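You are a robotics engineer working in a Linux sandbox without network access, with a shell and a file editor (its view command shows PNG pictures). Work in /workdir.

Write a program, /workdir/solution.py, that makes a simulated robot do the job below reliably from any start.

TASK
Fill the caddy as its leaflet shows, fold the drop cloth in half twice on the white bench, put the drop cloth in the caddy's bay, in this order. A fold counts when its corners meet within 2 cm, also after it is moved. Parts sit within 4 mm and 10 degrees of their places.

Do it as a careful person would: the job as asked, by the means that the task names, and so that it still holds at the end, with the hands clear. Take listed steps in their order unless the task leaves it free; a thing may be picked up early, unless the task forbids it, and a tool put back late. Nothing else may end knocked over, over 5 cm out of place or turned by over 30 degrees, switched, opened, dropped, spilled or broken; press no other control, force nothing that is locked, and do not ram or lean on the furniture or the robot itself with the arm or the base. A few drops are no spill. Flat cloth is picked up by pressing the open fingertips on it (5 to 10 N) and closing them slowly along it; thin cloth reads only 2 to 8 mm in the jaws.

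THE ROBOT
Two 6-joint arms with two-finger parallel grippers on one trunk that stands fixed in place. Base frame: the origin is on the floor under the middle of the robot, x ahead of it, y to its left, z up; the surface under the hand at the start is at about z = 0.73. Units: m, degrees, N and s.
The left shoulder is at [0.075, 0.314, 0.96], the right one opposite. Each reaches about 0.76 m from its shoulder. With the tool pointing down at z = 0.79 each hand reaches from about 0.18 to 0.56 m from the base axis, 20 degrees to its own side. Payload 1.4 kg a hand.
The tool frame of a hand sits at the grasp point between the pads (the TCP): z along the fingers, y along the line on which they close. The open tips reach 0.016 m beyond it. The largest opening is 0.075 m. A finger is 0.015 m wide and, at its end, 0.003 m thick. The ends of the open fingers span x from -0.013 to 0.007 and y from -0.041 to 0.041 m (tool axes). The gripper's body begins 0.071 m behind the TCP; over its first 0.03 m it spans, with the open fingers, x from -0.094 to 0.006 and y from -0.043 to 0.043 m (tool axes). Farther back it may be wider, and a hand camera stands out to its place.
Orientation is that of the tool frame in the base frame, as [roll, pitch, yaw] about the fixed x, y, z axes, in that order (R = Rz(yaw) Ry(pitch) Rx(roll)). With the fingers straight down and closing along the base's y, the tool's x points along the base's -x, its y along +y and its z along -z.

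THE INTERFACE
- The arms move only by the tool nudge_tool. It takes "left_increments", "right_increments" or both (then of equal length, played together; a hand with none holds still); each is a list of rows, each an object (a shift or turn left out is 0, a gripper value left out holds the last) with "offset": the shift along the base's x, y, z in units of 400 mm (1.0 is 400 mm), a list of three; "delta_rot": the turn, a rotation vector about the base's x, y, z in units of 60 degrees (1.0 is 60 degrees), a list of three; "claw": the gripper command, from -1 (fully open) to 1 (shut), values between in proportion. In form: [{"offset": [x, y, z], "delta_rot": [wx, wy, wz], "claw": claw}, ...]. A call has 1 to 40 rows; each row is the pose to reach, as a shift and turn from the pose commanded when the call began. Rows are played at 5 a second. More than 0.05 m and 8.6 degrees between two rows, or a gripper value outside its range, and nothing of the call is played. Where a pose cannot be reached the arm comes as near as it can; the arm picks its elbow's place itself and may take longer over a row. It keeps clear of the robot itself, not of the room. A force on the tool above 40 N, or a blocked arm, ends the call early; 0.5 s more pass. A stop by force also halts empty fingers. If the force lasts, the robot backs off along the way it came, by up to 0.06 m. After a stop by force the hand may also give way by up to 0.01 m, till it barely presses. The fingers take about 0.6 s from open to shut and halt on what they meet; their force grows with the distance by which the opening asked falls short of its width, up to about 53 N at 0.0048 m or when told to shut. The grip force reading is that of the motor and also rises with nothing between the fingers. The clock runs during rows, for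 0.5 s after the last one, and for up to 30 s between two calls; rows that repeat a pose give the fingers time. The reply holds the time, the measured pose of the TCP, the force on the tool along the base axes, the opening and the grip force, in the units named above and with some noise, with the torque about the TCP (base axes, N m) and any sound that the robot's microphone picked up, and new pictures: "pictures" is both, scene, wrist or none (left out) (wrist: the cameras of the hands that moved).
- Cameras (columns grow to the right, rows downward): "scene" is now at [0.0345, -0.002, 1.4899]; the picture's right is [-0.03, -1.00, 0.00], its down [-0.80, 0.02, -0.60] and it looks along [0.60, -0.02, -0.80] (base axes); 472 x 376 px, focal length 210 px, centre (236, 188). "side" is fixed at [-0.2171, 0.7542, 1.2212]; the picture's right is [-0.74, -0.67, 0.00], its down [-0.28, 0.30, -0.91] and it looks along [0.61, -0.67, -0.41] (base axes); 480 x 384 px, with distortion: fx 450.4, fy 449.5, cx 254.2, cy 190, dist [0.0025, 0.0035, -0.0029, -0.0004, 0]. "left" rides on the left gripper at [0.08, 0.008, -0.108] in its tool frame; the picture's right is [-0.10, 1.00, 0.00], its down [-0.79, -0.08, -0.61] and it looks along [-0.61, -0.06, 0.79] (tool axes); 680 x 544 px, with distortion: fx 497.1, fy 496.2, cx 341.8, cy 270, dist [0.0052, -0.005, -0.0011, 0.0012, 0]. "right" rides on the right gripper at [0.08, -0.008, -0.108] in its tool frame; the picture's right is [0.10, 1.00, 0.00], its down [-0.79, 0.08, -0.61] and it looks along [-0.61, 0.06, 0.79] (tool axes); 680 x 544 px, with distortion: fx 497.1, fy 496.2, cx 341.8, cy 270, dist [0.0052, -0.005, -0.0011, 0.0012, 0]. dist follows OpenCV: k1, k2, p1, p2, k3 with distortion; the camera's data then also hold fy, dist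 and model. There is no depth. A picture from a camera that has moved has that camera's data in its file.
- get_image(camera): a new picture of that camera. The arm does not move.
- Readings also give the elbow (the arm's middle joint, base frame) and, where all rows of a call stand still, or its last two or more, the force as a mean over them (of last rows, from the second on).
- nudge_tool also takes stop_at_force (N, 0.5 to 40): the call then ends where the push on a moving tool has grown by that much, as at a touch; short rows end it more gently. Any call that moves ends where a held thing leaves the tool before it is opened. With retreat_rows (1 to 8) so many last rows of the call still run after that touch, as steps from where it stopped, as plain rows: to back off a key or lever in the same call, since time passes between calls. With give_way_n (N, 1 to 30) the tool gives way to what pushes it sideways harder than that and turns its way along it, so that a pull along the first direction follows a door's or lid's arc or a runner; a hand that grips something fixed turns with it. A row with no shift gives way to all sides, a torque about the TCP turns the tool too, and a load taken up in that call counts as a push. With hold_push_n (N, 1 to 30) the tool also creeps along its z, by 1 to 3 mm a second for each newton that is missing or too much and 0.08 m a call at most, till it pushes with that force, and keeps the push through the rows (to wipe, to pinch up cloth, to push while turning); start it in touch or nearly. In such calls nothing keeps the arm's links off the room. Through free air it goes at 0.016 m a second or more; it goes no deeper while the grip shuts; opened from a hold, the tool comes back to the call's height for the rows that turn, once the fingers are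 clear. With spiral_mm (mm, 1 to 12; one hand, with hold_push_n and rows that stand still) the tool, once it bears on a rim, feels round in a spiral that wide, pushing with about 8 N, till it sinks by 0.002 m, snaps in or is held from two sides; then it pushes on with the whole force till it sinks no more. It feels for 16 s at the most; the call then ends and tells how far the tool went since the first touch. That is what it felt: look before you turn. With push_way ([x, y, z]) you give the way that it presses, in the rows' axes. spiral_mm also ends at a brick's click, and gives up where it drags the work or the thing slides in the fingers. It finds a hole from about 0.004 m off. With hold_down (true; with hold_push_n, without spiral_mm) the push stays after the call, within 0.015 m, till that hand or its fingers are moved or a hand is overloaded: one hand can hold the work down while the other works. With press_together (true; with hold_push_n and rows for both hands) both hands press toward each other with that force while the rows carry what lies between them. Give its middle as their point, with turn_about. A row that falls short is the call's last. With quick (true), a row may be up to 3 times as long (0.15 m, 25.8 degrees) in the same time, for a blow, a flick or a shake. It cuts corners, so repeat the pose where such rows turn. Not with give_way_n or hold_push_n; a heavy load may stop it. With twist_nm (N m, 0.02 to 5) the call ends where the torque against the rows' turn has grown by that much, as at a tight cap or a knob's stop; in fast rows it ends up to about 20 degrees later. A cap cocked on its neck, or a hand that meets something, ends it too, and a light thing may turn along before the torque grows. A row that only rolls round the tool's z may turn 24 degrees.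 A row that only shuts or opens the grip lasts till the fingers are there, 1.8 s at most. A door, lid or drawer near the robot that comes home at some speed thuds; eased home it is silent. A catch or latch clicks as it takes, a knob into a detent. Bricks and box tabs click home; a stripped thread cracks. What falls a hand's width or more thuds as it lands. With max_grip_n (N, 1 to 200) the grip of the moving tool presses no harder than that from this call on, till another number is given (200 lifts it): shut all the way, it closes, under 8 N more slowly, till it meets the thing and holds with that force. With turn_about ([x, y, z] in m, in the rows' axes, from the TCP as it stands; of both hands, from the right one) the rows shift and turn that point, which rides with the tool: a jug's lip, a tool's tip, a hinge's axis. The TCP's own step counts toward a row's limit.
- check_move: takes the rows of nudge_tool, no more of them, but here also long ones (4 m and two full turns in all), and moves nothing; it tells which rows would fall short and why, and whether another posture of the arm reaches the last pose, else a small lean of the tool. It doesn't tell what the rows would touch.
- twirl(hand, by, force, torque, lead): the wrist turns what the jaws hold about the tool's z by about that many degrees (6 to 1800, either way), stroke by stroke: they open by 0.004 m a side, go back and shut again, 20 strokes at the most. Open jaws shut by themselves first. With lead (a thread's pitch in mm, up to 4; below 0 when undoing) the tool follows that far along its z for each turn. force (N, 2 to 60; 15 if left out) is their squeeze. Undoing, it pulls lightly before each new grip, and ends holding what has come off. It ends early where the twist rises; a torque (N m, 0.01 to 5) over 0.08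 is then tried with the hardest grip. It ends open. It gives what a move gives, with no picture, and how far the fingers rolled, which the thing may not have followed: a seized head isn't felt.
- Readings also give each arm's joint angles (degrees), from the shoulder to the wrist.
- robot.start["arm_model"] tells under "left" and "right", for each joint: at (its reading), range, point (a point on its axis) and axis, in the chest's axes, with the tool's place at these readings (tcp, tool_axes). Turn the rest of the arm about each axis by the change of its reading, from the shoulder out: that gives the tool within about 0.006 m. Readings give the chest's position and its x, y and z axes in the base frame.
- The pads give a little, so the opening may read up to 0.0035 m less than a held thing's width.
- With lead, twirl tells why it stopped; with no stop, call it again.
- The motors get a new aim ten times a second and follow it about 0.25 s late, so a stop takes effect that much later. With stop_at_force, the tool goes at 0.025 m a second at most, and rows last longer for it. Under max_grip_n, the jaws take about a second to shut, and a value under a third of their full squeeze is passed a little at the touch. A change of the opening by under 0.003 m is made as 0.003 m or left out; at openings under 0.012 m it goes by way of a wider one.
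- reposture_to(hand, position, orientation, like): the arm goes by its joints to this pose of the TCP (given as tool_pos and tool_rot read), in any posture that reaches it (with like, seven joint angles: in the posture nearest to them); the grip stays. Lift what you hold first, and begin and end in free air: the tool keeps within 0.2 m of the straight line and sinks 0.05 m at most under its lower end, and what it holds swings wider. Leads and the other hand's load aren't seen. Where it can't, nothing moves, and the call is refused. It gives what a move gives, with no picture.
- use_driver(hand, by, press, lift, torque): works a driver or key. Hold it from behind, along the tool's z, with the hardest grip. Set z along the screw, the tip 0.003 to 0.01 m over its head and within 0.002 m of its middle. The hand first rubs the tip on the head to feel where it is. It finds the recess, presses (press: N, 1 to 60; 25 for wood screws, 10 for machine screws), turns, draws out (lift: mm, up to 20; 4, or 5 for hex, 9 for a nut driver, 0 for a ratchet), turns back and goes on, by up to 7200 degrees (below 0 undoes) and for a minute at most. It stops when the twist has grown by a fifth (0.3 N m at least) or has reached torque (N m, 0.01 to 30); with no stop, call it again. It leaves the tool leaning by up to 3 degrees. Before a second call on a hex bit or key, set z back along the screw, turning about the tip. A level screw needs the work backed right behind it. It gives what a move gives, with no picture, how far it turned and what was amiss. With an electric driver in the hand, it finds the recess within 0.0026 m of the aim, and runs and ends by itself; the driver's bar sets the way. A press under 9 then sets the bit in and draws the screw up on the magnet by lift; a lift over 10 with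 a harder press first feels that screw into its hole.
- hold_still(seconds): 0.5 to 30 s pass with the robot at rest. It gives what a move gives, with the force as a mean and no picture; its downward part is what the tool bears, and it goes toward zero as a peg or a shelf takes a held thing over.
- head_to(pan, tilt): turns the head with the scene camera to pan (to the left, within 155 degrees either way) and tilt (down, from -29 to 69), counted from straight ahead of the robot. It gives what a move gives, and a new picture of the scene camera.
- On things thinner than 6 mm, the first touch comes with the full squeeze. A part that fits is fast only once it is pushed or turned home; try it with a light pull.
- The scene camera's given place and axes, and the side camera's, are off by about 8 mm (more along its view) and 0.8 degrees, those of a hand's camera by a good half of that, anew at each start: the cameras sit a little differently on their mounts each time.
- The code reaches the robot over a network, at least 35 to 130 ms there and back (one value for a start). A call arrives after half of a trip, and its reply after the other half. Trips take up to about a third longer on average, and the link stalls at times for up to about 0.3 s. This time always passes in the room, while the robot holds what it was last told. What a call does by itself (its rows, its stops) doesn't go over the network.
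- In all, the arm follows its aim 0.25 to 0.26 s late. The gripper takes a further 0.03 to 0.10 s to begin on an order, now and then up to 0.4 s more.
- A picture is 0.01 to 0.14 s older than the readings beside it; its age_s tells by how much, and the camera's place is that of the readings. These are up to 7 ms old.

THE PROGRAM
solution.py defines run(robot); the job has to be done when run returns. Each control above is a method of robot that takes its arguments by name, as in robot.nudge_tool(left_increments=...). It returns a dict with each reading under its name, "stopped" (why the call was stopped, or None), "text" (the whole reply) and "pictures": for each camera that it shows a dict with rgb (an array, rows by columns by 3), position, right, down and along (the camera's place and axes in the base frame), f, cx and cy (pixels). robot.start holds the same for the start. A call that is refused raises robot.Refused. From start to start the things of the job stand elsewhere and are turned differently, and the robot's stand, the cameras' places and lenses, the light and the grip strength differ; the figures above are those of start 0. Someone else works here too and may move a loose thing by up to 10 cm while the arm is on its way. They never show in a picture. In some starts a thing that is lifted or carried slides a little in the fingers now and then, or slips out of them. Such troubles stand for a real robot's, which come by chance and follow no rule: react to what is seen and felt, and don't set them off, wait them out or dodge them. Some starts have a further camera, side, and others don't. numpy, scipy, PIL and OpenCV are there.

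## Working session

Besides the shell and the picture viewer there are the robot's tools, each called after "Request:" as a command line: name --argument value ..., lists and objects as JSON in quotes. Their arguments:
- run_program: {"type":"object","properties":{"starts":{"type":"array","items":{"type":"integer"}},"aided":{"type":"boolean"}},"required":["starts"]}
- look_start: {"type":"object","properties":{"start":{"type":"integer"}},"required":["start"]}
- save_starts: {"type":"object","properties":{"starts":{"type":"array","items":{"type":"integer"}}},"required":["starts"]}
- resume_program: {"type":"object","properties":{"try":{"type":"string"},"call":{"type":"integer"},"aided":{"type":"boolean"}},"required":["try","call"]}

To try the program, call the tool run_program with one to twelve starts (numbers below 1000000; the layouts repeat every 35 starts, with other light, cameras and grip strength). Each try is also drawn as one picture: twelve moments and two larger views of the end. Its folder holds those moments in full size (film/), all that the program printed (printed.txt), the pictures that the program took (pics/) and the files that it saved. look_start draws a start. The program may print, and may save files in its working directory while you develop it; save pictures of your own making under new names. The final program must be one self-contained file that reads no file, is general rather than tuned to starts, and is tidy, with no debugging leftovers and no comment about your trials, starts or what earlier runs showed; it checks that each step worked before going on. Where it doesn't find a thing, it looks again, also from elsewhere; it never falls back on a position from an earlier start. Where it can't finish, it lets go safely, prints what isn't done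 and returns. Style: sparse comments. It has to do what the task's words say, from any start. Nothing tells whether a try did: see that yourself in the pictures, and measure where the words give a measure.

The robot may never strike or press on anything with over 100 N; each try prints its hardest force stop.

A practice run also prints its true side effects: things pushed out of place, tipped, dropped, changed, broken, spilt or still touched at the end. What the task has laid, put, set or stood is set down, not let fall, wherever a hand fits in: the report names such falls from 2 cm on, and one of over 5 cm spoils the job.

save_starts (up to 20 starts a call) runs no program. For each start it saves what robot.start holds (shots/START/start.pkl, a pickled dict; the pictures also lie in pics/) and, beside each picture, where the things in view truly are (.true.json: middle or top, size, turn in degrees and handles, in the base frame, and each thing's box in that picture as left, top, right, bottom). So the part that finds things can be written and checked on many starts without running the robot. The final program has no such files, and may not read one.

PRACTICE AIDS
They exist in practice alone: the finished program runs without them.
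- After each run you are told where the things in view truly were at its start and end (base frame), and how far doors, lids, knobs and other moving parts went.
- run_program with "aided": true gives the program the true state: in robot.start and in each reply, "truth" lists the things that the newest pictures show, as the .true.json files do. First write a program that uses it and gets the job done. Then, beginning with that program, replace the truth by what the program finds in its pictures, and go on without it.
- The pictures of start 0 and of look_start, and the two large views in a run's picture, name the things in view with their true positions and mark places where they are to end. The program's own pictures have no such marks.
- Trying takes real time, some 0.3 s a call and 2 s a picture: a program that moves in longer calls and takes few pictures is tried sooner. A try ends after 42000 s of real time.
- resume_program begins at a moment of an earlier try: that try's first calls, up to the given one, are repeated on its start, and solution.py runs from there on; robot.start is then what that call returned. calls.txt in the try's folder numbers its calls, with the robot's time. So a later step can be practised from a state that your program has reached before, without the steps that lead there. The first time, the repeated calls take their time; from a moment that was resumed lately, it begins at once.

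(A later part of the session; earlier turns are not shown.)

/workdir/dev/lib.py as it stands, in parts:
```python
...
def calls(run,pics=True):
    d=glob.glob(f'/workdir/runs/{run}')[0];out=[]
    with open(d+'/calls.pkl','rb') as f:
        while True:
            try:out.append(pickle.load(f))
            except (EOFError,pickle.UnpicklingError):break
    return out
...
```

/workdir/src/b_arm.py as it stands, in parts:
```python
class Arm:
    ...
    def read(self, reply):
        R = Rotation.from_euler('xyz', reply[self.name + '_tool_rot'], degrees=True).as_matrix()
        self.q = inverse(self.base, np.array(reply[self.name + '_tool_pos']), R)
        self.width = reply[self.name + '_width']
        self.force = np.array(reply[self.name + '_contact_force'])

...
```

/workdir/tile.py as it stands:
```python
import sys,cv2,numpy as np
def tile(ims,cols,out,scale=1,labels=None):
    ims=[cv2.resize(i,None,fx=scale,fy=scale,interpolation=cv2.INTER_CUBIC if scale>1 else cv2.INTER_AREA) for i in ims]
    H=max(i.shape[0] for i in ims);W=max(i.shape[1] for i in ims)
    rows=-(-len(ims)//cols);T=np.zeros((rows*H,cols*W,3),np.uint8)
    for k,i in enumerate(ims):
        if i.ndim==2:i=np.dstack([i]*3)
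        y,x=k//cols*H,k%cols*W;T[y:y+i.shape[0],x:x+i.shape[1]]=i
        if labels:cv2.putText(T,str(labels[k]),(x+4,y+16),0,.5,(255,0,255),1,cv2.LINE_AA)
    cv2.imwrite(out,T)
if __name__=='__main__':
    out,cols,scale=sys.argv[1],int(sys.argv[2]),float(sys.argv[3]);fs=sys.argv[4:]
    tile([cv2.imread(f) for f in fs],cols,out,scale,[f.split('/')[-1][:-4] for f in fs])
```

```bash
cd /workdir; cat src/e_world.py src/f_hands.py src/p_cloth.py
```

```text
# ----------------------------------------------------------- room to move

class Part:
    """A paint pot (named by its colour) or a brush (numbered)."""

    def __init__(self, name, foot, axis=UP):
        self.name, self.foot, self.axis = name, np.array(foot, float), np.array(axis, float)
        self.is_pot = name in PAINTS
        self.radius, self.length = (0.015, 0.044) if self.is_pot else (0.0075, 0.098)

    def __str__(self):
        return f'the {self.name} pot' if self.is_pot else f'brush {self.name + 1}'

    @property
    def upright(self):
        return self.axis[2] > 0.8

    @property
    def middle(self):
        return self.along(self.length / 2)

    def along(self, distance):
        return self.foot + np.multiply.outer(distance, self.axis)

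    def moved(self, p, R):
        return Part(self.name, R @ self.foot + p, R @ self.axis)

    def seen_from(self, p, R):
        return Part(self.name, (self.foot - p) @ R, self.axis @ R)

    def distance(self, points):
        d = points - self.middle
        axial = d @ self.axis
        radial = np.sqrt(np.maximum((d * d).sum(-1) - axial ** 2, 0))
        return outside(np.stack([radial - self.radius, np.abs(axial) - self.length / 2], -1))

    def spheres(self):
        centres = self.along(np.linspace(self.radius, self.length - self.radius, int(self.length / self.radius)))
        return np.c_[centres, np.full(len(centres), 1.1 * self.radius)]


def outside(excess):
    return norm(np.maximum(excess, 0), axis=-1) + np.minimum(excess.max(-1), 0)


def box_distance(points, low, high):
    return outside(np.maximum(np.subtract(low, points), np.subtract(points, high)))


@cache
def hand_spheres(width):
    """The hand as spheres (x, y, z, radius) in the tool frame."""
    spheres = [(80, 0, -108, 24), (45, 0, -125, 14), (-44, 0, -120, 34), (-44, 0, -165, 42)]
    spheres += [(x, y, -86, 17) for x in (-79, -55, -31, -8) for y in (-42, -14, 14, 42)]
    for z, front, thick in ((15, -5, 3), (8, -10, 4.5), (0, -17, 5.5), (-8, -24, 7), (-17, -32, 9), (-28, -42, 14),
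                            (-40, -53, 19), (-52, -66, 24), (-64, -82, 24)):
        pad = [(x, 0) for x in np.linspace(front, 6.5, 2 + int(-front / 11))]
        back = [(6.5, thick), (front / 2, 0.7 * thick), (front, 0.3 * thick)]
        spheres += [(x, side * (500 * width + y), z, 0.5) for x, y in pad + back for side in (1, -1)]
    return np.array(spheres) / 1000


def placed(spheres, p, R):
    return spheres[:, :3] @ R.mT + p[..., None, :]


class World:
    """What is known about the bench."""

    def __init__(self, caddy, board, sheet):
        self.caddy, self.board, self.sheet = caddy, board, sheet
        self.parts = {i: self.brush_at_home(i) for i in range(3)}
        self.done = set()

    def brush_at_home(self, i):
        return Part(i, self.board.world([0.052 * (i - 1), 0.105, Board.TOP]))

    def seat(self, name):
        """The part as it is to sit in the caddy."""
        return Part(name, self.caddy.world([*Caddy.HOLES[name][:2], Caddy.FLOOR]))

    def distance(self, points, skip=()):
        """From points to the nearest thing other than the bench top."""
        caddy, board, sheet = self.caddy.local(points), self.board.local(points), self.sheet.local(points)
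        walls = np.maximum(box_distance(caddy, (-0.105, -0.078, -1), (0.105, 0.188, Caddy.RIM)),
                           -box_distance(caddy, (-0.1, -0.073, Caddy.FLOOR), (0.1, 0.183, 1)))
        leaflet = 0.82 * (Sheet.HALF[0] + 0.02 + 0.7 * sheet[..., 2] - sheet[..., 0])
        gaps = [walls, box_distance(caddy, (-0.105, -0.188, -1), (0.105, -0.078, Caddy.TOP)),
                box_distance(board, (-0.075, -0.145, -1), (0.075, 0.145, Board.TOP)),
                np.maximum(leaflet, np.abs(sheet[..., 1] + 0.03) - 0.27)]
        gaps += [box_distance(board - [x, 0.105, 0], (-0.015, -0.015, -1), (0.015, 0.015, 0.03)) for x in (-0.052, 0, 0.052)]
        gaps += [part.distance(points) for name, part in self.parts.items() if name not in skip]
        return np.min(gaps, 0)

    def clearance(self, spheres, p, R, skip=()):
        points = placed(spheres, p, R)
        return (np.minimum(self.distance(points, skip), points[..., 2] - BENCH + 0.002) - spheres[:, 3]).min(-1)


def arm_spheres(arm, q, width):
    """Centres and radii of spheres that cover an arm, for one or many postures."""
    p, R, (_, shoulder, elbow, knuckle, wrist, _), axes = forward(arm.base, q + arm.offsets)
    knob = elbow + 0.06 * unit(np.cross(knuckle - elbow, axes[2]))
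    links = [(a + t * (b - a), r) for a, b, r in ((shoulder, elbow, 0.04), (knob, knuckle, 0.035)) for t in (0.2, 0.4, 0.6, 0.8)]
    links += [(elbow, 0.055), (knob, 0.048), (knuckle, 0.045), (wrist, 0.04), (wrist + 0.06 * axes[4], 0.038)]
    hand = hand_spheres(width)
    hand = hand[(hand[:, 3] > 0.01) | (np.arange(len(hand)) % 3 == 0)]
    centres = np.concatenate([np.stack([centre for centre, _ in links], -2), placed(hand, p, R)], -2)
    return centres + arm.shift, np.r_[[r for _, r in links], hand[:, 3]]


def arms_gap(postures, width):
    (a, ra), (b, rb) = (arm_spheres(arm, q, width) for arm, q in postures.items())
    squares = (a * a).sum(-1)[..., None] + (b * b).sum(-1)[..., None, :] - 2 * a @ b.mT
    return (np.sqrt(np.abs(squares)) - ra[:, None] - rb).min((-1, -2))


def trunk_clearance(arm, p, R, width=OPEN):
    """Distance to the zone round its trunk that the robot itself keeps the hand out of."""
    spheres = hand_spheres(width)
    points = placed(spheres, *forward(arm.base, arm.joints(p, R))[:2])
    slab = box_distance(points, (-1, -0.45, 0.77), (0.168, 0.45, 0.895))
    shoulder = Part.distance(SHOULDER_ZONE, points - arm.base)
    return (np.minimum(slab, shoulder) - spheres[:, 3]).min(-1)


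SHOULDER_ZONE = Part(0, [0, 0, 0.8])
SHOULDER_ZONE.radius, SHOULDER_ZONE.length = 0.085, 0.4


class Worker(Body):
    """Moves about the bench and looks at it."""

    def __init__(self, robot):
        super().__init__(robot)
        self.world, self.sightings = None, []

    def picture(self, arm):
        return View(self.robot.get_image(camera=arm.name)['pictures'][arm.name], arm).hide_gripper()

    def parking(self, arm):
        out = radians(72) * arm.side
        return at_height(arm.base + 0.33 * level(out), 0.98), hand_frame(out, 0.1)

    def route(self, arm, pose, load=None, start=None):
        """The lowest joint path to the pose that keeps clear of everything."""
        spheres = hand_spheres(max(arm.opening, arm.width))
        spheres = spheres if load is None else np.vstack([spheres, load.spheres()])
        skip = () if load is None else (load.name,)
        start = arm.q if start is None else start
        ends = arm.pose(start), pose
        best = -1, None
        for z in np.arange(min(ends[0][0][2], pose[0][2]), 1.02, 0.025):
            over = [arm.raised(p, R, z) for p, R in ends]
            try:
                rise = arm.line(over[:1], start)
                across = arm.arc(over[1], rise[-1])
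                path = np.vstack([rise, across, arm.line([pose], across[-1])])
            except Trouble:
                continue
            p, R = arm.pose(path)
            wanted = np.minimum(0.02, 0.25 * np.minimum(norm(p - p[0], axis=1), norm(p - p[-1], axis=1)))
            margin = np.minimum(self.world.clearance(spheres, p, R, skip) - wanted, trunk_clearance(arm, p, R, arm.opening))
            margin = margin.min() - min(0, margin[0], margin[-1])
            best = max(best, (margin, path), key=lambda option: option[0])
            if margin >= -0.001:
                break
        if best[0] < -0.015:
            raise Trouble(f'no free way for the {arm.name} hand')
        return best[1]

    def travel(self, goals, load=None, speed=1.0, **options):
        return self.move({arm: self.route(arm, pose, load) for arm, pose in goals.items()}, speed, **options)

    def park(self, *arms):
        away = {arm: self.parking(arm) for arm in arms if norm(arm.pose()[0] - self.parking(arm)[0]) > 0.05}
        if away:
            self.travel(away)

    def viewpoint(self, arm, target, distance, swing, pitch, lowest=0.9, row=130):
        """The usable pose nearest to one that shows target in that row, swing degrees off the arm's direction."""
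        swings, pitches, distances = (a.ravel() for a in np.meshgrid(
            np.arange(-60, 61, 15), np.arange(-25, 46, 10), np.arange(-0.09, 0.16, 0.03)))
        R = hand_frame(bearing(target - arm.base) + radians(swing + swings), radians(pitches))
        ray = R @ arm.eye[1] @ unit(np.array([0, (row - 270) / 497, 1]))
        p = target - ray * (distance + distances)[:, None] - R @ arm.eye[0]
        cost = np.abs(swings) / 30 + np.abs(pitches - pitch) / 20 + np.abs(distances) / 0.05
        cost += 100 * ((arm.slack(p, R) < 0.08) | (p[:, 2] < lowest) | (trunk_clearance(arm, p, R) < 0.02))
        cost += 100 * (self.world.clearance(hand_spheres(OPEN), p, R) < 0.03) + 100 * (np.abs(bearing(p - arm.base)) > 1.6)
        best = cost.argmin()
        return (p[best], R[best]) if cost[best] < 100 else None

    def overview(self):
        """Rough places of caddy, board and cloth from the head camera."""
        self.move({arm: arm.arc(self.parking(arm)) for arm in self.arms}, openings={arm: OPEN for arm in self.arms})
        for pan, tilt in ((0, 56), (-12, 50), (12, 62)):
            view = View(self.call('head_to', pan=pan, tilt=tilt)['pictures']['scene'])
            found = [find_landmark(Caddy([0.47, -0.35, 0]), view, radians(np.arange(0, 360, 6))),
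                     find_landmark(Board([0.42, 0.28, 0]), view, radians(np.arange(-180, 0, 6))),
                     find_landmark(Sheet([0.45, 0.05, 0]), view, radians(np.arange(-24, 25, 4)))]
            if min(share for _, share in found) > 0.35:
                return World(*(mark for mark, _ in found))
        raise Trouble('caddy, board and cloth were not all found')

    def survey(self):
        """Calibrate both arms on the landmarks. Gives the pictures taken."""
        world = self.world
        holes, board, sheet = world.caddy.world([0, -0.12, 0.02]), world.board.frame[0], world.sheet
        wishes = {self.left: [(board + [-0.06, 0, 0], 0.42, 0, -15), (board + [-0.14, 0.02, 0], 0.36, 10, -25),
                              (board + [0.03, 0.03, 0], 0.36, 50, -5), (board + [0.17, 0.02, 0], 0.36, 0, -15),
                              (board + [0.13, 0, 0], 0.32, -50, 5), (board + [0.1, -0.03, 0], 0.3, 30, 25),
                              (sheet.world([0.08, 0.05, 0]), 0.34, 0, 25), (sheet.world([-0.13, 0.12, 0]), 0.33, -30, 5)],
                  self.right: [(holes, 0.36, 0, -5), (holes, 0.26, -45, 5), (holes, 0.22, 0, 35), (holes, 0.24, 45, 15),
                               (sheet.world([-0.1, -0.08, 0]), 0.33, 20, 5), (sheet.world([0.1, -0.08, 0]), 0.32, -20, 25),
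                               (holes, 0.2, 15, -15), (world.caddy.frame[0], 0.36, -15, 15)]}
        shots = {arm: [] for arm in self.arms}
        for pair in zip(*wishes.values()):
            goals = {arm: self.viewpoint(arm, *wish) or self.parking(arm) for arm, wish in zip(wishes, pair)}
            if goals[self.left][0][1] - goals[self.right][0][1] < 0.25:
                goals[self.right] = self.parking(self.right)
            self.move({arm: arm.arc(pose) for arm, pose in goals.items()}, rest=1, pictures='wrist')
            for arm in goals:
                shots[arm].append((self.reply['pictures'][arm.name], arm.q))
        views, sheets = {}, {}
        for arm, mark in zip(self.arms, (world.board, world.caddy)):
            if not calibrate_eye(arm, [picture for picture, _ in shots[arm]]):
                raise Trouble(f'the {arm.name} camera does not show its fingers')
            views[arm] = [View(picture, arm, q).hide_gripper() for picture, q in shots[arm]]
            if calibrate_arm(arm, views[arm], mark) < 150:
                raise Trouble(f'the {arm.name} camera does not show its landmark')
            sheets[arm] = sweep(sheet, views[arm], 0.04, 0.004, radians(np.arange(-4, 5)), 4)[0][1]
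        self.sightings = [s for arm, mark in zip(self.arms, (world.board, world.caddy))
                          for view in views[arm] for s in sight(view, [mark])]
        for arm in self.arms:
            self.sightings += [(view, sheet, *rest) for view in views[arm] for _, _, *rest in sight(view, [sheets[arm]], 5)]
        views, landmarks = sum(views.values(), []), [world.caddy, world.board, sheet]
        for scale in (20, 6, 2):
            adjust(self.sightings, self.arms, landmarks, scale)
        for reach in (5, 3, 2):
            self.sightings = [s for view in views for s in sight(view, landmarks, reach)]
            adjust(self.sightings, self.arms, landmarks, reach / 4)
        world.parts = {i: world.brush_at_home(i) for i in range(3)}
        return views


# ------------------------------------------------------------------- cloth

def attitude(heading, lean, towards=None):
    """A hand's heading, and the level vector by which its fingers lean."""
    return np.r_[heading, lean * level(heading if towards is None else towards)[:2]]


def attitude_of(R):
    lean = np.arccos(-R[2, 2]) * unit(R[:2, 2])
    return np.r_[bearing(-turn([-lean[1], lean[0], 0]) @ R[:, 0]), lean]


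def tip_pose(tips, attitudes):
    """Tool poses whose fingertips rest on these points."""
    heading, x, y = np.moveaxis(attitudes, -1, 0)
    R = turn(np.stack([y, -x, 0 * x], -1)) @ hand_frame(heading, 0)
    return tips - R @ [0.001, 0, 0.0145] + UP * 0.0055 * np.abs(R[..., 2, :1]), R


def fit_attitudes(world, tips, wishes, weights, width, rolls=None):
    """Hand attitudes along the ways of the fingertips, as near to the wishes as reach and room allow.

    With rolls, the closing lines keep these slopes. Gives the poses and the worst shortfall in metres.
    """
    arms, wish = list(tips), np.array(list(wishes.values()))
    spheres = hand_spheres(width)
    spheres = spheres[spheres[:, 2] < -0.01]

    def shortfalls(attitudes):
        poses = {arm: tip_pose(tips[arm], a) for arm, a in zip(arms, attitudes)}
        postures = {arm: arm.joints(*pose) for arm, pose in poses.items()}
        lacks = [0.03 - arms_gap(postures, width)] if len(arms) > 1 else []
        for arm, (p, R) in poses.items():
            lacks += [*(0.1 * (0.16 - margins(postures[arm]))).T, 0.016 - trunk_clearance(arm, p, R, width),
                      0.018 - world.clearance(spheres, p, R)]
        return np.maximum(lacks, 0), poses

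    def residuals(x):
        attitudes = wish + (x - 10).reshape(wish.shape)
        lacks, poses = shortfalls(attitudes)
        slopes = [30 * (poses[arm][1][:, 2, 1] - roll) for arm, roll in (rolls or {}).items()]
        bends = 2 * np.diff(attitudes - wish, axis=1, prepend=(attitudes - wish)[:, :1])
        return np.vstack([150 * lacks, *slopes, *((attitudes - wish) * weights).mT, *bends.mT]).T.ravel()

    x = np.full(wish.size, 10.0)
    count = wish.shape[1]
    near = np.eye(count) + np.eye(count, k=-1)
    pattern = np.tile(np.kron(near, np.ones((len(residuals(x)) // count, 3))), len(arms))
    x = least_squares(residuals, x, jac_sparsity=pattern, diff_step=1e-3, max_nfev=40, ftol=1e-3).x
    lacks, poses = shortfalls(wish + (x - 10).reshape(wish.shape))
    return poses, lacks.max()
```

```bash
cd /workdir; cat dev/rec.py dev/x4.py dev/lib.py dev/fake.py dev/sheet.py dev/grid.py; cat /tmp/dry.py
```

```text
# ---- development harness (not part of the final program)
import os, pickle, time, traceback
np.set_printoptions(precision=4, suppress=True, linewidth=170)
START = int(os.getcwd().split('start')[-1]) if 'start' in os.getcwd() else -1
_LOG = None
def log(*a):
    global _LOG
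    if _LOG is None: _LOG = open('log.txt', 'w') if START >= 0 else __import__('sys').stdout
    print(*a, file=_LOG, flush=True)
class Recorder:
    def __init__(s, robot):
        s._r = robot; s.start = robot.start; s.Refused = robot.Refused; s.n = 0
        s.f = open('calls.pkl', 'wb'); s._dump('start', {}, robot.start); s.truth = {}; s._truth(robot.start)
    def _truth(s, r):
        t = r.get('truth') or []
        if isinstance(t, dict): t = t.get('things', [])
        if t: s.fresh = t
        for x in t: s.truth[x['name']] = x
    def _dump(s, name, k, r):
        r = dict(r)
        if r.get('pictures'): r['pictures'] = {c: {**p, 'rgb': cv2.imencode('.png', np.asarray(p['rgb']), [cv2.IMWRITE_PNG_COMPRESSION, 1])[1]} for c, p in r['pictures'].items()}
        pickle.dump((name, k, r), s.f); s.f.flush()
    def __getattr__(s, name):
        def call(**k):
            r = getattr(s._r, name)(**k); s.n += 1; s._dump(name, k, r); s._truth(r); return r
        return call
def state_of(w):
    return dict(arms=[{k: v for k, v in a.__dict__.items()} for a in w.arms], marks=[m.place for m in (w.world.caddy, w.world.board, w.world.sheet)],
                parts={k: (p.foot, p.axis) for k, p in w.world.parts.items()}, done=w.world.done)
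def dump_state(w, name='state'):
    pickle.dump(state_of(w), open(f'{name}.pkl', 'wb')); log('state', name, 'after call', w.robot.n)
def load_state(cls, robot, path):
    d = pickle.load(open(path, 'rb')); w = cls.__new__(cls); w.robot = robot; w.reply = robot.start; w.sightings = []
    w.left, w.right = w.arms = Arm.__new__(Arm), Arm.__new__(Arm)
    for a, s in zip(w.arms, d['arms']): a.__dict__.update(s)
    w.world = World(*(k(p) for k, p in zip((Caddy, Board, Sheet), d['marks'])))
    w.world.parts = {k: Part(k, *v) for k, v in d['parts'].items()}; w.world.done = d['done']
    return w
def corners_now(w, cams=('scene', 'side')):
    for c in cams:
        try: w.robot.get_image(camera=c)
        except Exception: pass
    t = w.robot.truth.get('drop cloth', {}); return np.array(t.get('own_corners', np.zeros((4, 3)))), t.get('top_z'), t.get('lies_open')
def note(w, tag, *arms):
    for a in arms or w.arms:
        p, R = a.pose(); log(w.robot.n, tag, a.name, 'p', p, 'pitch %.1f' % np.degrees(np.arccos(-R[2, 2])), 'F', a.force, 'w %.4f g %.1f' % (a.width, w.reply[a.name + '_grip_force']), 'stop', w.reply['stopped'])
STIFF = np.array([80, 80, 80, 10, 10, 10.])
def push_aim(a, F):
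    p, R, o, ax = forward(a.base, a.q + a.offsets); tau = np.cross(ax, p + R[:, 2] * .014 - o) @ F
    return a.q + a.lag[:, 0] + tau / STIFF + a.lag[:, 1] * np.clip(tau / STIFF / a.lag[:, 1], -1, 1)
def fresh_state(cls, robot):
    w = load_state(cls, robot, f'/workdir/states/s{START}.pkl')
    for a in w.arms:
        a.read(robot.start); a.forget_aim(); a.opening = OPEN; a.lag[:, 1] = radians([0.25, 1.1, 0.8, 0.6, 0.7, 0.7])
    return w
def show(w, tag, cams=('scene',)):
    c, top, op = corners_now(w, cams); log('   CLOTH', tag, w.robot.n, 't %.0f' % w.reply['time'], c.round(3).tolist(), top, op); return c
def plan(w, *a, **k):
    t = time.time(); poses, lack = fit_attitudes(w.world, *a, **k)
    log('   GAPS %.3f %.1fs' % (lack, time.time() - t), [[np.degrees(attitude_of(R[i])).round().astype(int).tolist() for i in sorted({0, len(R) // 2, len(R) - 1})] for p, R in poses.values()]); return poses
class Nip:
    def __init__(s, a, corner, e1, e2, alpha, along, inside, g=.006, tilt=1.5, wish=0):
        s.a, s.along, s.inside, s.e1, s.e2, s.g = a, along, inside, e1, e2, g; s.point = corner + along * e1 + inside * e2
        u = cos(radians(alpha)) * e2 + sin(radians(alpha)) * e1
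        radial = bearing(corner - a.base); s.heading = radial + wrap(2 * (bearing(u) + pi / 2 - radial)) / 2
        s.sign = np.sign(u @ level(s.heading + pi / 2)); s.roll = s.sign * radians(tilt); s.wish = attitude(s.heading, radians(wish)); s.set(u)
    def set(s, u):
        s.u = u; al = np.arctan2(u @ s.e1, u @ s.e2)
        s.opening = min(s.inside / max(cos(al), 1e-3), s.along / max(sin(al), 1e-3)) + s.g + .004 * abs(sin(4 * al)); s.mid = s.point - u * s.opening / 2
def pinch(w, nips, force=6, shift=1., rows=6, order=None):
    arms = [n.a for n in nips]
    poses = plan(w, {n.a: n.mid + np.outer([0, .02], UP) for n in nips}, {n.a: [n.wish] * 2 for n in nips}, [2, .5, .5], .04, {n.a: n.roll for n in nips})
    for n in nips:
        R = poses[n.a][1][0]; n.set(unit(R[:, 1] * [1, 1, 0]) * n.sign); n.att = attitude_of(R); n.pose = tip_pose(n.mid, n.att)
    at = lambda dz: {n.a: n.a.raised(*n.pose, n.pose[0][2] + dz) for n in nips}
    for group in order or [arms]:
        w.travel({a: at(.035)[a] for a in group}, openings={n.a: n.opening for n in nips})
    w.reach(at(.012), tries=1); w.reach(at(.003), .0015, speed=.25, pictures='wrist'); note(w, 'over', *arms)
    log('   goal', [n.pose[0] for n in nips], [round(n.opening, 4) for n in nips])
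    q0 = {a: a.aim for a in arms}; goal = {a: push_aim(a, -force * UP) for a in arms}
    w.send({a: list(np.linspace(a.aim, goal[a], 5)[1:]) for a in arms}); note(w, 'pressed', *arms)
    dq = {}
    for n in nips:
        p, R = n.a.pose(); dq[n.a] = n.a.joints(p + shift * n.u * n.opening / 2, R) - n.a.q
    t = np.arange(1, rows + 1) / rows
    ok = w.send({a: list(goal[a] + np.outer(t, dq[a])) for a in arms}, {n.a: n.opening * (1 - t) for n in nips}); note(w, 'closed', *arms)
    if ok: w.send({a: list(np.linspace(a.aim, q0[a] + dq[a], 3)) for a in arms}, pictures='wrist')
    else: w.grip({a: 0 for a in arms}, 2, pictures='wrist')
    note(w, 'eased', *arms)
def sweep_tips(w, tips, ends, parts, speed=.5, settle=True):
    N = len(next(iter(tips.values()))); t = np.linspace(0, 1, N)[:, None]
    wishes = {}
    for a in tips:
        now = attitude_of(a.pose()[1]); wishes[a] = now + (ends[a] - now) * t
    weights = np.full((N, 3), .3); weights[0] = 10; weights[-1] = 1.5, .7, .7
    poses = plan(w, tips, wishes, weights, 0.); first = 1
    for last in parts:
        w.move({a: a.line(list(zip(p[first:last], R[first:last]))) for a, (p, R) in poses.items()}, speed, pictures='wrist'); note(w, 'arc %d' % last, *tips); c = show(w, 'arc'); first = last
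    if settle:
        w.reach({a: (p[-1], R[-1]) for a, (p, R) in poses.items()}, .002, tries=2, speed=.2); note(w, 'placed', *tips); log('   goal', [p[-1] for p, R in poses.values()])
    return c
def tip_now(a): p, R = a.pose(); return p + R @ [.001, 0, .0145]
def let_go(w, arms, opening):
    w.grip({a: opening for a in arms}, 3, pictures='wrist')
    w.move({a: a.line([a.raised(*a.pose(), a.pose()[0][2] + dz) for dz in (.03, .07)]) for a in arms}, .4, pictures='wrist')
def tent(t, L, top=.85): return .006 + min(top * L, 2 * L * t + .015 * (t > 0), 1.8 * L * (1 - t))
def fold1(w, left, right):
    sh = w.world.sheet; hx, hy = Sheet.HALF; ex, ey = sh.frame[1].T[:2]; par = {w.left: left, w.right: right}
    w.park(*w.arms)
    nips = {a: Nip(a, sh.world([hx, a.side * hy, .001]), -ex, -a.side * ey, *par[a][:3], wish=15) for a in w.arms}
    pinch(w, list(nips.values())); show(w, 'pinched')
    drag = max(0, .285 - (sh.place[0] - hx)); X = .075 if drag > 0 else .11
    c = sweep_tips(w, {a: np.array([n.point + (drag - X) * k ** 1.5 * ex + .16 * k * UP + .002 * k * -a.side * ey for k in (0, .15, .4, .7, 1)]) for a, n in nips.items()}, {a: n.att for a, n in nips.items()}, [5], settle=False)
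    c0 = np.array(true_cloth)[:2]; moved = c[:2] - c0; log('   drag', drag, moved)
    if isinstance(w.robot, Fake): moved = [drag * ex] * 2
    ends = {a: sh.world([-hx + nips[a].along, a.side * (hy - nips[a].inside - .002), 0]) + m for a, m in zip(w.arms, moved)}
    way = lambda a, t: at_height(ends[a] * t + (1 - t) * (nips[a].point + drag * ex), BENCH + tent(t, hx - nips[a].along))
    sweep_tips(w, {a: np.array([tip_now(a)] + [way(a, t) for t in (.35, .45, .55, .65, .75, .85, .93, 1)]) for a in w.arms}, {a: attitude(radians(-a.side * par[a][3]), radians(par[a][4])) for a in w.arms}, [6, 9])
    let_go(w, w.arms, .035)
    c = show(w, 'FOLD1'); log('   FOLD1 errors', left, c[3] - c[0], right, c[2] - c[1])
    w.off = sh.world([-hx, hy, 0]) - c0[0], sh.world([-hx, -hy, 0]) - c0[1]
    w.park(*w.arms); return c
def fold2(w, c, near, far):
    L, R_ = w.arms; sh = w.world.sheet; ex, ey = sh.frame[1].T[:2]; hy = Sheet.HALF[1]
    if isinstance(w.robot, Fake): c = (c + max(0, .285 - c[0][0]) * ex)[[0, 1, 1, 0]]
    c = c + np.mean(w.off, 0) * [1, 1, 0]; pair, goal = (c[0] + c[3]) / 2, (c[1] + c[2]) / 2
    if norm(c[0] - c[3]) > .04 or norm(c[1] - c[2]) > .05: return log('fold 1 too bad')
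    sp = .197; par = {R_: near, L: far}
    nips = {R_: Nip(R_, at_height(pair, .732), ex, -ey, *near[:3], g=.006 + norm(c[0] - c[3]) / 2, tilt=3, wish=30), L: Nip(L, at_height(pair + sp * ex, .732), -ex, -ey, *far[:3], tilt=3, wish=10)}
    pinch(w, list(nips.values()), order=[[L], [R_]]); show(w, 'pinched')
    ends = {R_: goal + near[1] * ex + near[2] * ey, L: goal + (sp - far[1] - .004) * ex + far[2] * ey}
    way = lambda a, t: at_height(ends[a] * t + (1 - t) * nips[a].point, BENCH + .004 + tent(t, hy - nips[a].inside))
    sweep_tips(w, {a: np.array([way(a, t) for t in (0, .04, .15, .3, .45, .6, .75, .88, 1)]) for a in nips}, {a: attitude(radians(par[a][3]), radians(par[a][4]), radians(-60 * a.side)) for a in nips}, [5, 7, 9])
    let_go(w, w.arms, .04)
    c = show(w, 'FOLD2'); log('   FOLD2 spread %.3f' % max(norm(p - q) for p in c for q in c), near, far)
    w.park(L)
    w.travel({R_: w.viewpoint(R_, goal + .09 * ex + .07 * ey, .25, 0, 0, lowest=.82)}, pictures='wrist'); show(w, 'end')
if 'Fake' not in globals(): Fake = int
PLANS = {1: (((0, .012, .025, 0, 30), (45, .018, .018, 110, 10)), ((55, .024, .022, 0, 10), (30, .02, .025, -10, 30))),
         2: (((0, .012, .025, 90, 10), (30, .016, .020, 90, 30)), ((55, .03, .028, 10, 10), (0, .02, .03, -20, 30))),
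         3: (((0, .010, .018, 60, 0), (0, .012, .025, 90, 10)), ((45, .024, .024, -20, 10), (45, .022, .022, -30, 30))),
         6: (((0, .012, .02, 110, 0), (20, .014, .022, 90, 30)), ((45, .02, .02, -30, 10), (30, .02, .025, -30, 30))),
         9: (((15, .014, .022, 90, 20), (45, .024, .024, 90, 10)), ((55, .024, .022, 0, 15), (0, .02, .03, -20, 30))),
         12: (((0, .012, .03, 100, 10), (45, .018, .018, 45, 0)), ((45, .03, .03, -20, 15), (45, .022, .022, -30, 30))),
         13: (((0, .012, .018, 0, 0), (35, .016, .020, 110, 30)), ((60, .028, .02, 0, 10), (30, .02, .025, 0, 30))),
         16: (((20, .014, .02, 70, 10), (0, .012, .025, 110, 40)), ((45, .024, .024, 45, 10), (45, .022, .022, -45, 30)))}
def run(robot):
    global true_cloth
    w = fresh_state(Worker, Recorder(robot)); t0 = time.time(); true_cloth = w.robot.truth['drop cloth']['own_corners']
    w.robot.head_to(pan=0, tilt=60)
    try:
        c = fold1(w, *PLANS[START][0]); log('real %.0f' % (time.time() - t0)); fold2(w, c, *PLANS[START][1])
    except Exception:
        log(traceback.format_exc()); print('ERR')
    log('real %.0f' % (time.time() - t0))
import sys,glob,pickle,json,os,time
sys.path[:0]=['/workdir']
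from tile import tile
for _f in sorted(glob.glob('/workdir/src/*.py')): exec(compile(open(_f).read(),_f,'exec'))
np.set_printoptions(precision=4,suppress=True,linewidth=170)
def bgr(a): return np.ascontiguousarray(np.clip(a,0,255).astype(np.uint8)[...,::-1])
def shot(s): return pickle.load(open(f'/workdir/shots/{s}/start.pkl','rb'))
def truth(s): return json.load(open(f'/workdir/shots/{s%35}/pics/000_scene.true.json'))['things']
def dots(v,uv,col=(255,0,255),r=1,k=1):
    for u in np.reshape(uv,(-1,2)):
        if np.abs(u).max()<5000: cv2.circle(v,(int(((u[0]+.5)*k-.5)*16),int(((u[1]+.5)*k-.5)*16)),int(16*r),col,-1,cv2.LINE_AA,4)
def rect(view,o,ex,ey,nx,ny):
    i,j=np.meshgrid(np.arange(nx),np.arange(ny))
    v,s=view.sample(view.project(np.asarray(o)+i[...,None]*np.asarray(ex)+j[...,None]*np.asarray(ey)));return v,s
def calls(run,pics=True):
    d=glob.glob(f'/workdir/runs/{run}')[0];out=[]
    with open(d+'/calls.pkl','rb') as f:
        while True:
            try:out.append(pickle.load(f))
            except (EOFError,pickle.UnpicklingError):break
    return out
def decode(r):
    r=dict(r)
    if r.get('pictures'):r['pictures']={c:{**p,'rgb':cv2.imdecode(p['rgb'],1)} for c,p in r['pictures'].items()}
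    return r
class EndOfLog(BaseException):pass
class Replay:
    class Refused(Exception):pass
    def __init__(s,run):s.c=calls(run);s.start=decode(s.c[0][2]);s.n=0;s.truth={};s._truth(s.start)
    def _truth(s,r):
        t=r.get('truth') or []
        if isinstance(t,dict):t=t.get('things',[])
        if t:s.fresh=t
        for x in t:s.truth[x['name']]=x
    def __getattr__(s,name):
        if name.startswith('_'):raise AttributeError(name)
        def call(**k):
            s.n+=1
            if s.n>=len(s.c) or s.c[s.n][0]!=name:raise EndOfLog(f'{s.n} wanted {name}')
            s._truth(s.c[s.n][2]);return decode(s.c[s.n][2])
        return call
def log(*a):print(*a)
def true_marks(s):
    T={t['name']:t for t in truth(s)};oc=np.array(T['drop cloth']['own_corners']);c=T['paint caddy'];b=T['brown project board']
    return Caddy([*c['centre'][:2],radians(c['yaw'])]),Board([*b['centre'][:2],radians(b['yaw'])]),Sheet([*oc.mean(0)[:2],bearing(oc[3]+oc[2]-oc[0]-oc[1])])
def gauge(world,s):
    "p,R taking true coordinates to the program's"
    A=np.array([m.frame[0] for m in true_marks(s)[:2]]);B=np.array([world.caddy.frame[0],world.board.frame[0]])
    R=about(UP,bearing(B[1]-B[0])-bearing(A[1]-A[0]));return B[1]-R@A[1],R
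def surveyed(run):
    w=Worker(Replay(run));w.world=w.overview();views=w.survey();return w,views
# ideal robot for dry runs of a driver: exec after lib.py
class Fake:
    class Refused(Exception): pass
    def __init__(s, start):
        s.start = shot(start); s.r = {k: v for k, v in s.start.items()}; s.t = 0; s.n = 0
        s.pose = {h: (np.array(s.r[h + '_tool_pos']), Rotation.from_euler('xyz', s.r[h + '_tool_rot'], degrees=True).as_matrix()) for h in ('left', 'right')}
        s.truth = {t['name']: t for t in truth(start)}; s.fresh = truth(start)
    def nudge_tool(s, **k):
        for h in ('left', 'right'):
            rows = k.get(h + '_increments')
            if rows:
                p, R = s.pose[h]; r = rows[-1]; s.pose[h] = p, R = p + .4 * np.array(r['offset']), turn(np.array(r['delta_rot']) * pi / 3) @ R
                s.r[h + '_tool_pos'] = p; s.r[h + '_tool_rot'] = Rotation.from_matrix(R).as_euler('xyz', degrees=True); s.r[h + '_width'] = max(.003, (1 - r['claw']) / 2 * OPEN); n = len(rows)
        s.t += n * .2 + .6; s.n += 1
        return {**s.r, 'time': s.t, 'stopped': None, 'text': ''}
    def __getattr__(s, name):
        if name.startswith('_'): raise AttributeError(name)
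        return lambda **k: {**s.r, 'time': s.t, 'stopped': None, 'text': ''}
# sheet.py run cam calls... -> /tmp/s.png ; cam may be a list like side,left ; crop via env CROP=x0,y0,x1,y1 (side/scene), K scale
exec(open('/workdir/dev/lib.py').read())
run,cams=sys.argv[1],sys.argv[2].split(',');C=calls(run);want=[int(x) for x in sys.argv[3:]]
crop=[int(x) for x in os.environ['CROP'].split(',')] if 'CROP' in os.environ else None
W=int(os.environ.get('W',400));ims=[]
for i in want:
    for j in range(i,len(C)):
        p=C[j][2].get('pictures') or {}
        hit=[c for c in cams if c in p]
        if hit:
            for c in hit:
                im=cv2.imdecode(p[c]['rgb'],1)[...,::-1]
                if crop: im=im[crop[1]:crop[3],crop[0]:crop[2]]
                im=cv2.resize(im,(W,int(W*im.shape[0]/im.shape[1])),interpolation=cv2.INTER_CUBIC if W>im.shape[1] else cv2.INTER_AREA).copy()
                cv2.putText(im,f'{j} {c}',(4,16),0,.5,(0,0,255),2);ims.append(im)
            break
n=int(os.environ.get('N',4));h=max(i.shape[0] for i in ims)
out=np.zeros((h*((len(ims)+n-1)//n),W*n,3),np.uint8)
for k,im in enumerate(ims): out[h*(k//n):h*(k//n)+im.shape[0],W*(k%n):W*(k%n+1)]=im
cv2.imwrite(os.environ.get('O','/tmp/s.png'),out)
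# grid.py runprefix cam tag1,tag2.. starts... : one row per start+cam; pictures at the calls whose log line has the tag
exec(open('/workdir/dev/lib.py').read())
import re
pre,cams,tags=sys.argv[1],sys.argv[2].split(','),sys.argv[3].split(',');W=int(os.environ.get('W',320));crop=[int(x) for x in os.environ.get('CROP','90,0,590,330').split(',')]
rows=[]
for s in sys.argv[4:]:
    C=calls(f'{pre}_start{s}');L=open(f'/workdir/runs/{pre}_start{s}/log.txt').read().split('\n')
    for cam in cams:
        row=[]
        for tag in tags:
            tag,*rest=tag.split(':');off=int(rest[0]) if rest else 0;k=int(rest[1]) if len(rest)>1 else 0
            ns=sorted({int(l.split()[0]) for l in L if re.match(r'\d+ '+tag,l)}|{int(l.split()[2]) for l in L if l.strip().startswith('CLOTH '+tag+' ')})
            im=np.zeros((10,10,3),np.uint8)
            if len(ns)>k:
                j=min(ns[k]+off,len(C)-1)
                while j>0 and cam not in (C[j][2].get('pictures') or {}): j-=1
                im=cv2.imdecode(C[j][2]['pictures'][cam]['rgb'],1)[...,::-1][crop[1]:crop[3],crop[0]:crop[2]]
                im=np.clip(im*(170/np.percentile(im,75)),0,255).astype(np.uint8)
            im=cv2.resize(im,(W,W*(crop[3]-crop[1])//(crop[2]-crop[0])),interpolation=cv2.INTER_AREA).copy();cv2.putText(im,f'{s}{cam[0]} {tag}',(3,14),0,.45,(0,0,255),1);row.append(im)
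        rows.append(np.hstack(row))
cv2.imwrite(os.environ.get('O','/tmp/s.png'),np.vstack(rows))
exec(open('/workdir/dev/lib.py').read()); exec(open('/workdir/dev/fake.py').read()); exec(open('/workdir/dev/rec.py').read()); exec(open('/workdir/dev/%s.py'%sys.argv[1]).read())
Recorder=lambda r:r
lines=[]
def log(*a): lines.append(' '.join(map(str,a)))
for START in PLANS:
    lines.clear(); f=Fake(START); run(f); print(START,'time %.0f'%f.t,'calls',f.n); print('\n'.join(l[-400:].strip().replace('GAPS','').replace(', ',',') for l in lines if 'Trace' in l or 'GAPS' in l or 'nip' in l))
```

```bash
cd /workdir
cut -c1-230 runs/008_start16/log.txt | tail -32; python - <<'E'
exec(open('/workdir/dev/lib.py').read())
C=calls('008_start16')
for i,c in enumerate(C):
    t=c[2].get('text','')
    if i>25 and c[0]=='nudge_tool' and ('reach' in t or c[2]['stopped']): print(i,t[:500].replace('\n',' | '))
E
```

```text
   goal [array([0.3017, 0.1114, 0.7514]), array([ 0.3034, -0.1392,  0.7518])]
   CLOTH FOLD1 22 t 40 [[0.246, 0.114, 0.731], [0.285, -0.172, 0.731], [0.309, -0.156, 0.745], [0.246, 0.09, 0.745]] 0.747 0.47
   FOLD1 errors (20, 0.014, 0.02, 70, 10) [ 0.    -0.024  0.014] (0, 0.012, 0.025, 110, 40) [0.024 0.016 0.014]
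real 326
   GAPS 0.000 1.2s [[[46, 7, 3], [46, 7, 3]], [[-47, 6, -11], [-47, 7, -12]]]
27 over right p [ 0.4121 -0.0459  0.8335] pitch 7.5 F [-5.3 -2.8  1.1] w 0.0538 g 0.0 stop None
27 over left p [0.4345 0.106  0.7849] pitch 11.7 F [-1.8  1.4  1.1] w 0.0349 g 0.0 stop None
   goal [array([0.2612, 0.1061, 0.7471]), array([0.445 , 0.105 , 0.7476])] [np.float64(0.0537), np.float64(0.0364)]
28 pressed right p [ 0.4122 -0.0457  0.8325] pitch 7.5 F [-4.7 -2.4  1.7] w 0.0538 g 0.1 stop None
28 pressed left p [0.4285 0.1087 0.7856] pitch 10.5 F [-0.3 -0.5  0.8] w 0.0349 g 0.2 stop None
29 closed right p [ 0.4122 -0.0459  0.832 ] pitch 7.4 F [-5.2 -2.7  0.1] w 0.0447 g 0.2 stop None
29 closed left p [0.4267 0.1094 0.7856] pitch 10.2 F [-0.9  0.1  0.4] w 0.0300 g 0.0 stop None
30 eased right p [ 0.4127 -0.0455  0.8319] pitch 7.6 F [-2.9 -2.1 -0.1] w 0.0000 g 42.7 stop None
30 eased left p [0.4265 0.1094 0.7855] pitch 10.2 F [ 0.  -0.2  0.5] w 0.0000 g 42.2 stop None
   CLOTH pinched 31 t 64 [[0.246, 0.114, 0.731], [0.285, -0.172, 0.731], [0.309, -0.156, 0.745], [0.246, 0.09, 0.745]] 0.747 0.47
   GAPS 0.006 2.6s [[[25, 8, 0], [37, 13, 3], [48, 17, 6]], [[-48, -3, -10], [-46, 0, -16], [-44, 8, -25]]]
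32 arc 5 right p [ 0.412  -0.045   0.8315] pitch 7.5 F [-0.1 -0.1 -0.1] w 0.0000 g 42.3 stop stopped in row 1 (left hand): the arm was blocked (arm near the other arm); the commanded pose is now the measured one
32 arc 5 left p [0.4267 0.1096 0.7856] pitch 10.2 F [ 0.  -0.6 -0.7] w 0.0000 g 42.2 stop stopped in row 1 (left hand): the arm was blocked (arm near the other arm); the commanded pose is now the measured one
   CLOTH arc 33 t 67 [[0.246, 0.114, 0.731], [0.285, -0.172, 0.731], [0.309, -0.156, 0.745], [0.246, 0.09, 0.745]] 0.747 0.47
34 arc 7 right p [ 0.4039 -0.0499  0.8253] pitch 6.7 F [ 6.2  4.2 -1.8] w 0.0000 g 41.9 stop None
34 arc 7 left p [0.4267 0.1077 0.7862] pitch 10.3 F [-3.5  2.8  0.1] w 0.0000 g 42.2 stop None
   CLOTH arc 35 t 68 [[0.246, 0.114, 0.731], [0.285, -0.172, 0.731], [0.309, -0.156, 0.745], [0.246, 0.09, 0.745]] 0.747 0.47
36 arc 9 right p [ 0.4057 -0.0481  0.8272] pitch 7.4 F [ 6.5  4.2 -1.4] w 0.0000 g 42.8 stop None
36 arc 9 left p [0.4266 0.1074 0.7862] pitch 10.3 F [-4.3  3.   1.3] w 0.0000 g 42.9 stop None
   CLOTH arc 37 t 70 [[0.246, 0.114, 0.731], [0.285, -0.172, 0.731], [0.309, -0.156, 0.745], [0.246, 0.09, 0.745]] 0.747 0.47
38 placed right p [ 0.403  -0.0531  0.83  ] pitch 9.0 F [ 5.9  3.6 -1. ] w 0.0000 g 41.9 stop None
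38 placed left p [0.432  0.0941 0.7841] pitch 11.1 F [-5.5  3.2  0.5] w 0.0000 g 42.3 stop None
   goal [array([ 0.3285, -0.1314,  0.7556]), array([ 0.4779, -0.1259,  0.7555])]
   CLOTH FOLD2 41 t 74 [[0.246, 0.114, 0.731], [0.285, -0.172, 0.731], [0.309, -0.156, 0.745], [0.246, 0.09, 0.745]] 0.747 0.47
   FOLD2 spread 0.289 (45, 0.024, 0.024, 45, 10) (45, 0.022, 0.022, -45, 30)
   CLOTH end 44 t 76 [[0.246, 0.114, 0.731], [0.285, -0.172, 0.731], [0.309, -0.156, 0.745], [0.246, 0.09, 0.745]] 0.747 0.47
real 400
26 time: 58.8 | left_tool_pos: [0.4244, 0.0868, 0.7863] | left_tool_rot: [-175.1, 13.9, 137.2] | left_contact_force: [-1.1, 0.2, 1.5] | left_wrist_torque: [0.08, 0.04, 0.07] | left_width: 0.0349 | left_grip_force: 0.0 | left_joint angles: [28.5, 41.5, 0.0, 92.6, 33.6, 81.8, -14.0] | left_elbow: [0.2311, 0.207, 1.1581] | right_tool_pos: [0.4049, -0.0652, 0.8397] | right_tool_rot: [-176.4, 1.6, -155.5] | right_contact_force: [-6.4, -4.8, 0.2] | right_wrist_torque: [-0.01, 0.08, 0.06] | right_width: 0.0538 | right_grip_force: 0.
27 time: 59.8 | left_tool_pos: [0.4161, 0.0913, 0.7859] | left_tool_rot: [-174.5, 11.8, 137.2] | left_contact_force: [-1.8, 1.4, 1.1] | left_wrist_torque: [-0.04, -0.04, 0.03] | left_width: 0.0349 | left_grip_force: 0.0 | left_joint angles: [28.6, 41.5, 0.0, 92.6, 35.7, 81.8, -14.1] | left_elbow: [0.2311, 0.207, 1.1581] | right_tool_pos: [0.4065, -0.064, 0.8393] | right_tool_rot: [-176.5, 2.0, -155.6] | right_contact_force: [-5.3, -2.8, 1.1] | right_wrist_torque: [0.03, 0.08, 0.06] | right_width: 0.0538 | right_grip_force: 0.
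28 time: 60.7 | left_tool_pos: [0.4101, 0.0941, 0.7865] | left_tool_rot: [-174.1, 10.2, 137.2] | left_contact_force: [-0.3, -0.5, 0.8] | left_wrist_torque: [0.01, -0.07, 0.04] | left_width: 0.0349 | left_grip_force: 0.2 | left_joint angles: [28.6, 41.5, 0.0, 92.6, 37.4, 81.8, -14.1] | left_elbow: [0.2311, 0.207, 1.1581] | right_tool_pos: [0.4066, -0.0639, 0.8383] | right_tool_rot: [-176.5, 2.0, -155.6] | right_contact_force: [-4.7, -2.4, 1.7] | right_wrist_torque: [-0.01, 0.09, 0.02] | right_width: 0.0538 | right_grip_force: 
29 time: 62.1 | left_tool_pos: [0.4083, 0.0948, 0.7865] | left_tool_rot: [-174.0, 9.8, 137.2] | left_contact_force: [-0.9, 0.1, 0.4] | left_wrist_torque: [-0.03, -0.02, 0.05] | left_width: 0.03 | left_grip_force: 0.0 | left_joint angles: [28.7, 41.5, 0.0, 92.6, 37.8, 81.8, -14.1] | left_elbow: [0.2312, 0.2059, 1.158] | left hand out of reach, approached as far as the arm can: row 1 (row 1: the arm would meet the other arm; short by 0.003 m and 0.0 degrees) | right_tool_pos: [0.4066, -0.064, 0.8378] | right_tool_rot: [-1
32 time: 67.2 | left_tool_pos: [0.4083, 0.095, 0.7865] | left_tool_rot: [-174.0, 9.8, 137.2] | left_contact_force: [0.0, -0.6, -0.7] | left_wrist_torque: [0.02, 0.04, 0.02] | left_width: 0.0 | left_grip_force: 42.2 | left_joint angles: [28.6, 41.5, 0.0, 92.6, 37.8, 81.8, -14.1] | left_elbow: [0.2311, 0.2071, 1.158] | right_tool_pos: [0.4064, -0.0632, 0.8373] | right_tool_rot: [-176.5, 2.1, -155.6] | right_contact_force: [-0.1, -0.1, -0.1] | right_wrist_torque: [-0.01, 0.02, 0.03] | right_width: 0.0 | right_grip_force: 42.3 | ri
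34 time: 68.4 | left_tool_pos: [0.4083, 0.0931, 0.7871] | left_tool_rot: [-174.0, 9.9, 137.1] | left_contact_force: [-3.5, 2.8, 0.1] | left_wrist_torque: [-0.03, -0.03, -0.09] | left_width: 0.0 | left_grip_force: 42.2 | left_joint angles: [28.9, 41.5, 0.0, 92.4, 37.9, 81.8, -14.0] | left_elbow: [0.2309, 0.2061, 1.158] | left hand out of reach, approached as far as the arm can: row 1 (row 1: the arm would meet the other arm; short by 0.005 m and 1.0 degrees) | right_tool_pos: [0.3978, -0.0683, 0.8316] | right_tool_rot: [
36 time: 69.6 | left_tool_pos: [0.4082, 0.0928, 0.7871] | left_tool_rot: [-174.0, 9.9, 137.1] | left_contact_force: [-4.3, 3.0, 1.3] | left_wrist_torque: [0.0, -0.02, -0.05] | left_width: 0.0 | left_grip_force: 42.9 | left_joint angles: [28.9, 41.5, 0.0, 92.4, 38.0, 81.8, -13.9] | left_elbow: [0.2309, 0.2061, 1.158] | left hand out of reach, approached as far as the arm can: row 1 (row 1: the arm would meet the other arm; short by 0.004 m and 0.0 degrees) | right_tool_pos: [0.3997, -0.0666, 0.8332] | right_tool_rot: [-1
38 time: 71.1 | left_tool_pos: [0.4132, 0.0793, 0.785] | left_tool_rot: [-173.5, 10.6, 137.5] | left_contact_force: [-5.5, 3.2, 0.5] | left_wrist_torque: [0.04, -0.06, -0.04] | left_width: 0.0 | left_grip_force: 42.3 | left_joint angles: [29.8, 43.3, 0.0, 89.7, 38.0, 81.3, -12.6] | left_elbow: [0.2351, 0.1997, 1.152] | left hand out of reach, approached as far as the arm can: row 2 (row 2: the arm would meet the other arm; short by 0.004 m and 0.0 degrees) | right_tool_pos: [0.3966, -0.0718, 0.8355] | right_tool_rot: [-
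40 time: 73.5 | left_tool_pos: [0.413, 0.0788, 0.7852] | left_tool_rot: [-173.4, 10.6, 137.9] | left_contact_force: [-5.4, 3.4, 1.4] | left_wrist_torque: [0.01, -0.07, -0.04] | left_width: 0.0399 | left_grip_force: 0.0 | left_joint angles: [29.9, 43.4, 0.0, 89.6, 38.0, 81.3, -12.2] | left_elbow: [0.2351, 0.1997, 1.152] | left hand out of reach, approached as far as the arm can: row 1 (row 1: the arm would meet the other arm; short by 0.004 m and 0.0 degrees) | right_tool_pos: [0.3973, -0.072, 0.8347] | right_tool_rot: [
42 time: 74.7 | left_tool_pos: [0.4131, 0.0788, 0.7852] | left_tool_rot: [-173.4, 10.6, 137.9] | left_contact_force: [-3.6, 2.4, 0.9] | left_wrist_torque: [0.01, -0.08, -0.01] | left_width: 0.0399 | left_grip_force: 0.1 | left_joint angles: [29.9, 43.4, 0.0, 89.6, 38.0, 81.3, -12.2] | left_elbow: [0.2351, 0.1997, 1.152] | left hand out of reach, approached as far as the arm can: row 1 (row 1: the arm would meet the other arm; short by 0.032 m and 1.0 degrees) | right_tool_pos: [0.3972, -0.072, 0.8347] | right_tool_rot: 
43 time: 75.8 | left_tool_pos: [0.4132, 0.0787, 0.7852] | left_tool_rot: [-173.4, 10.6, 137.9] | left_contact_force: [-3.7, 2.6, 1.4] | left_wrist_torque: [0.0, -0.08, -0.01] | left_width: 0.0399 | left_grip_force: 0.0 | left_joint angles: [29.9, 43.4, 0.0, 89.6, 38.0, 81.3, -12.2] | left_elbow: [0.2351, 0.1997, 1.152] | right_tool_pos: [0.3972, -0.072, 0.8348] | right_tool_rot: [-175.2, 3.1, -151.8] | right_contact_force: [4.0, 3.4, -1.4] | right_wrist_torque: [0.03, 0.06, -0.03] | right_width: 0.0399 | right_grip_force: 0.0
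```

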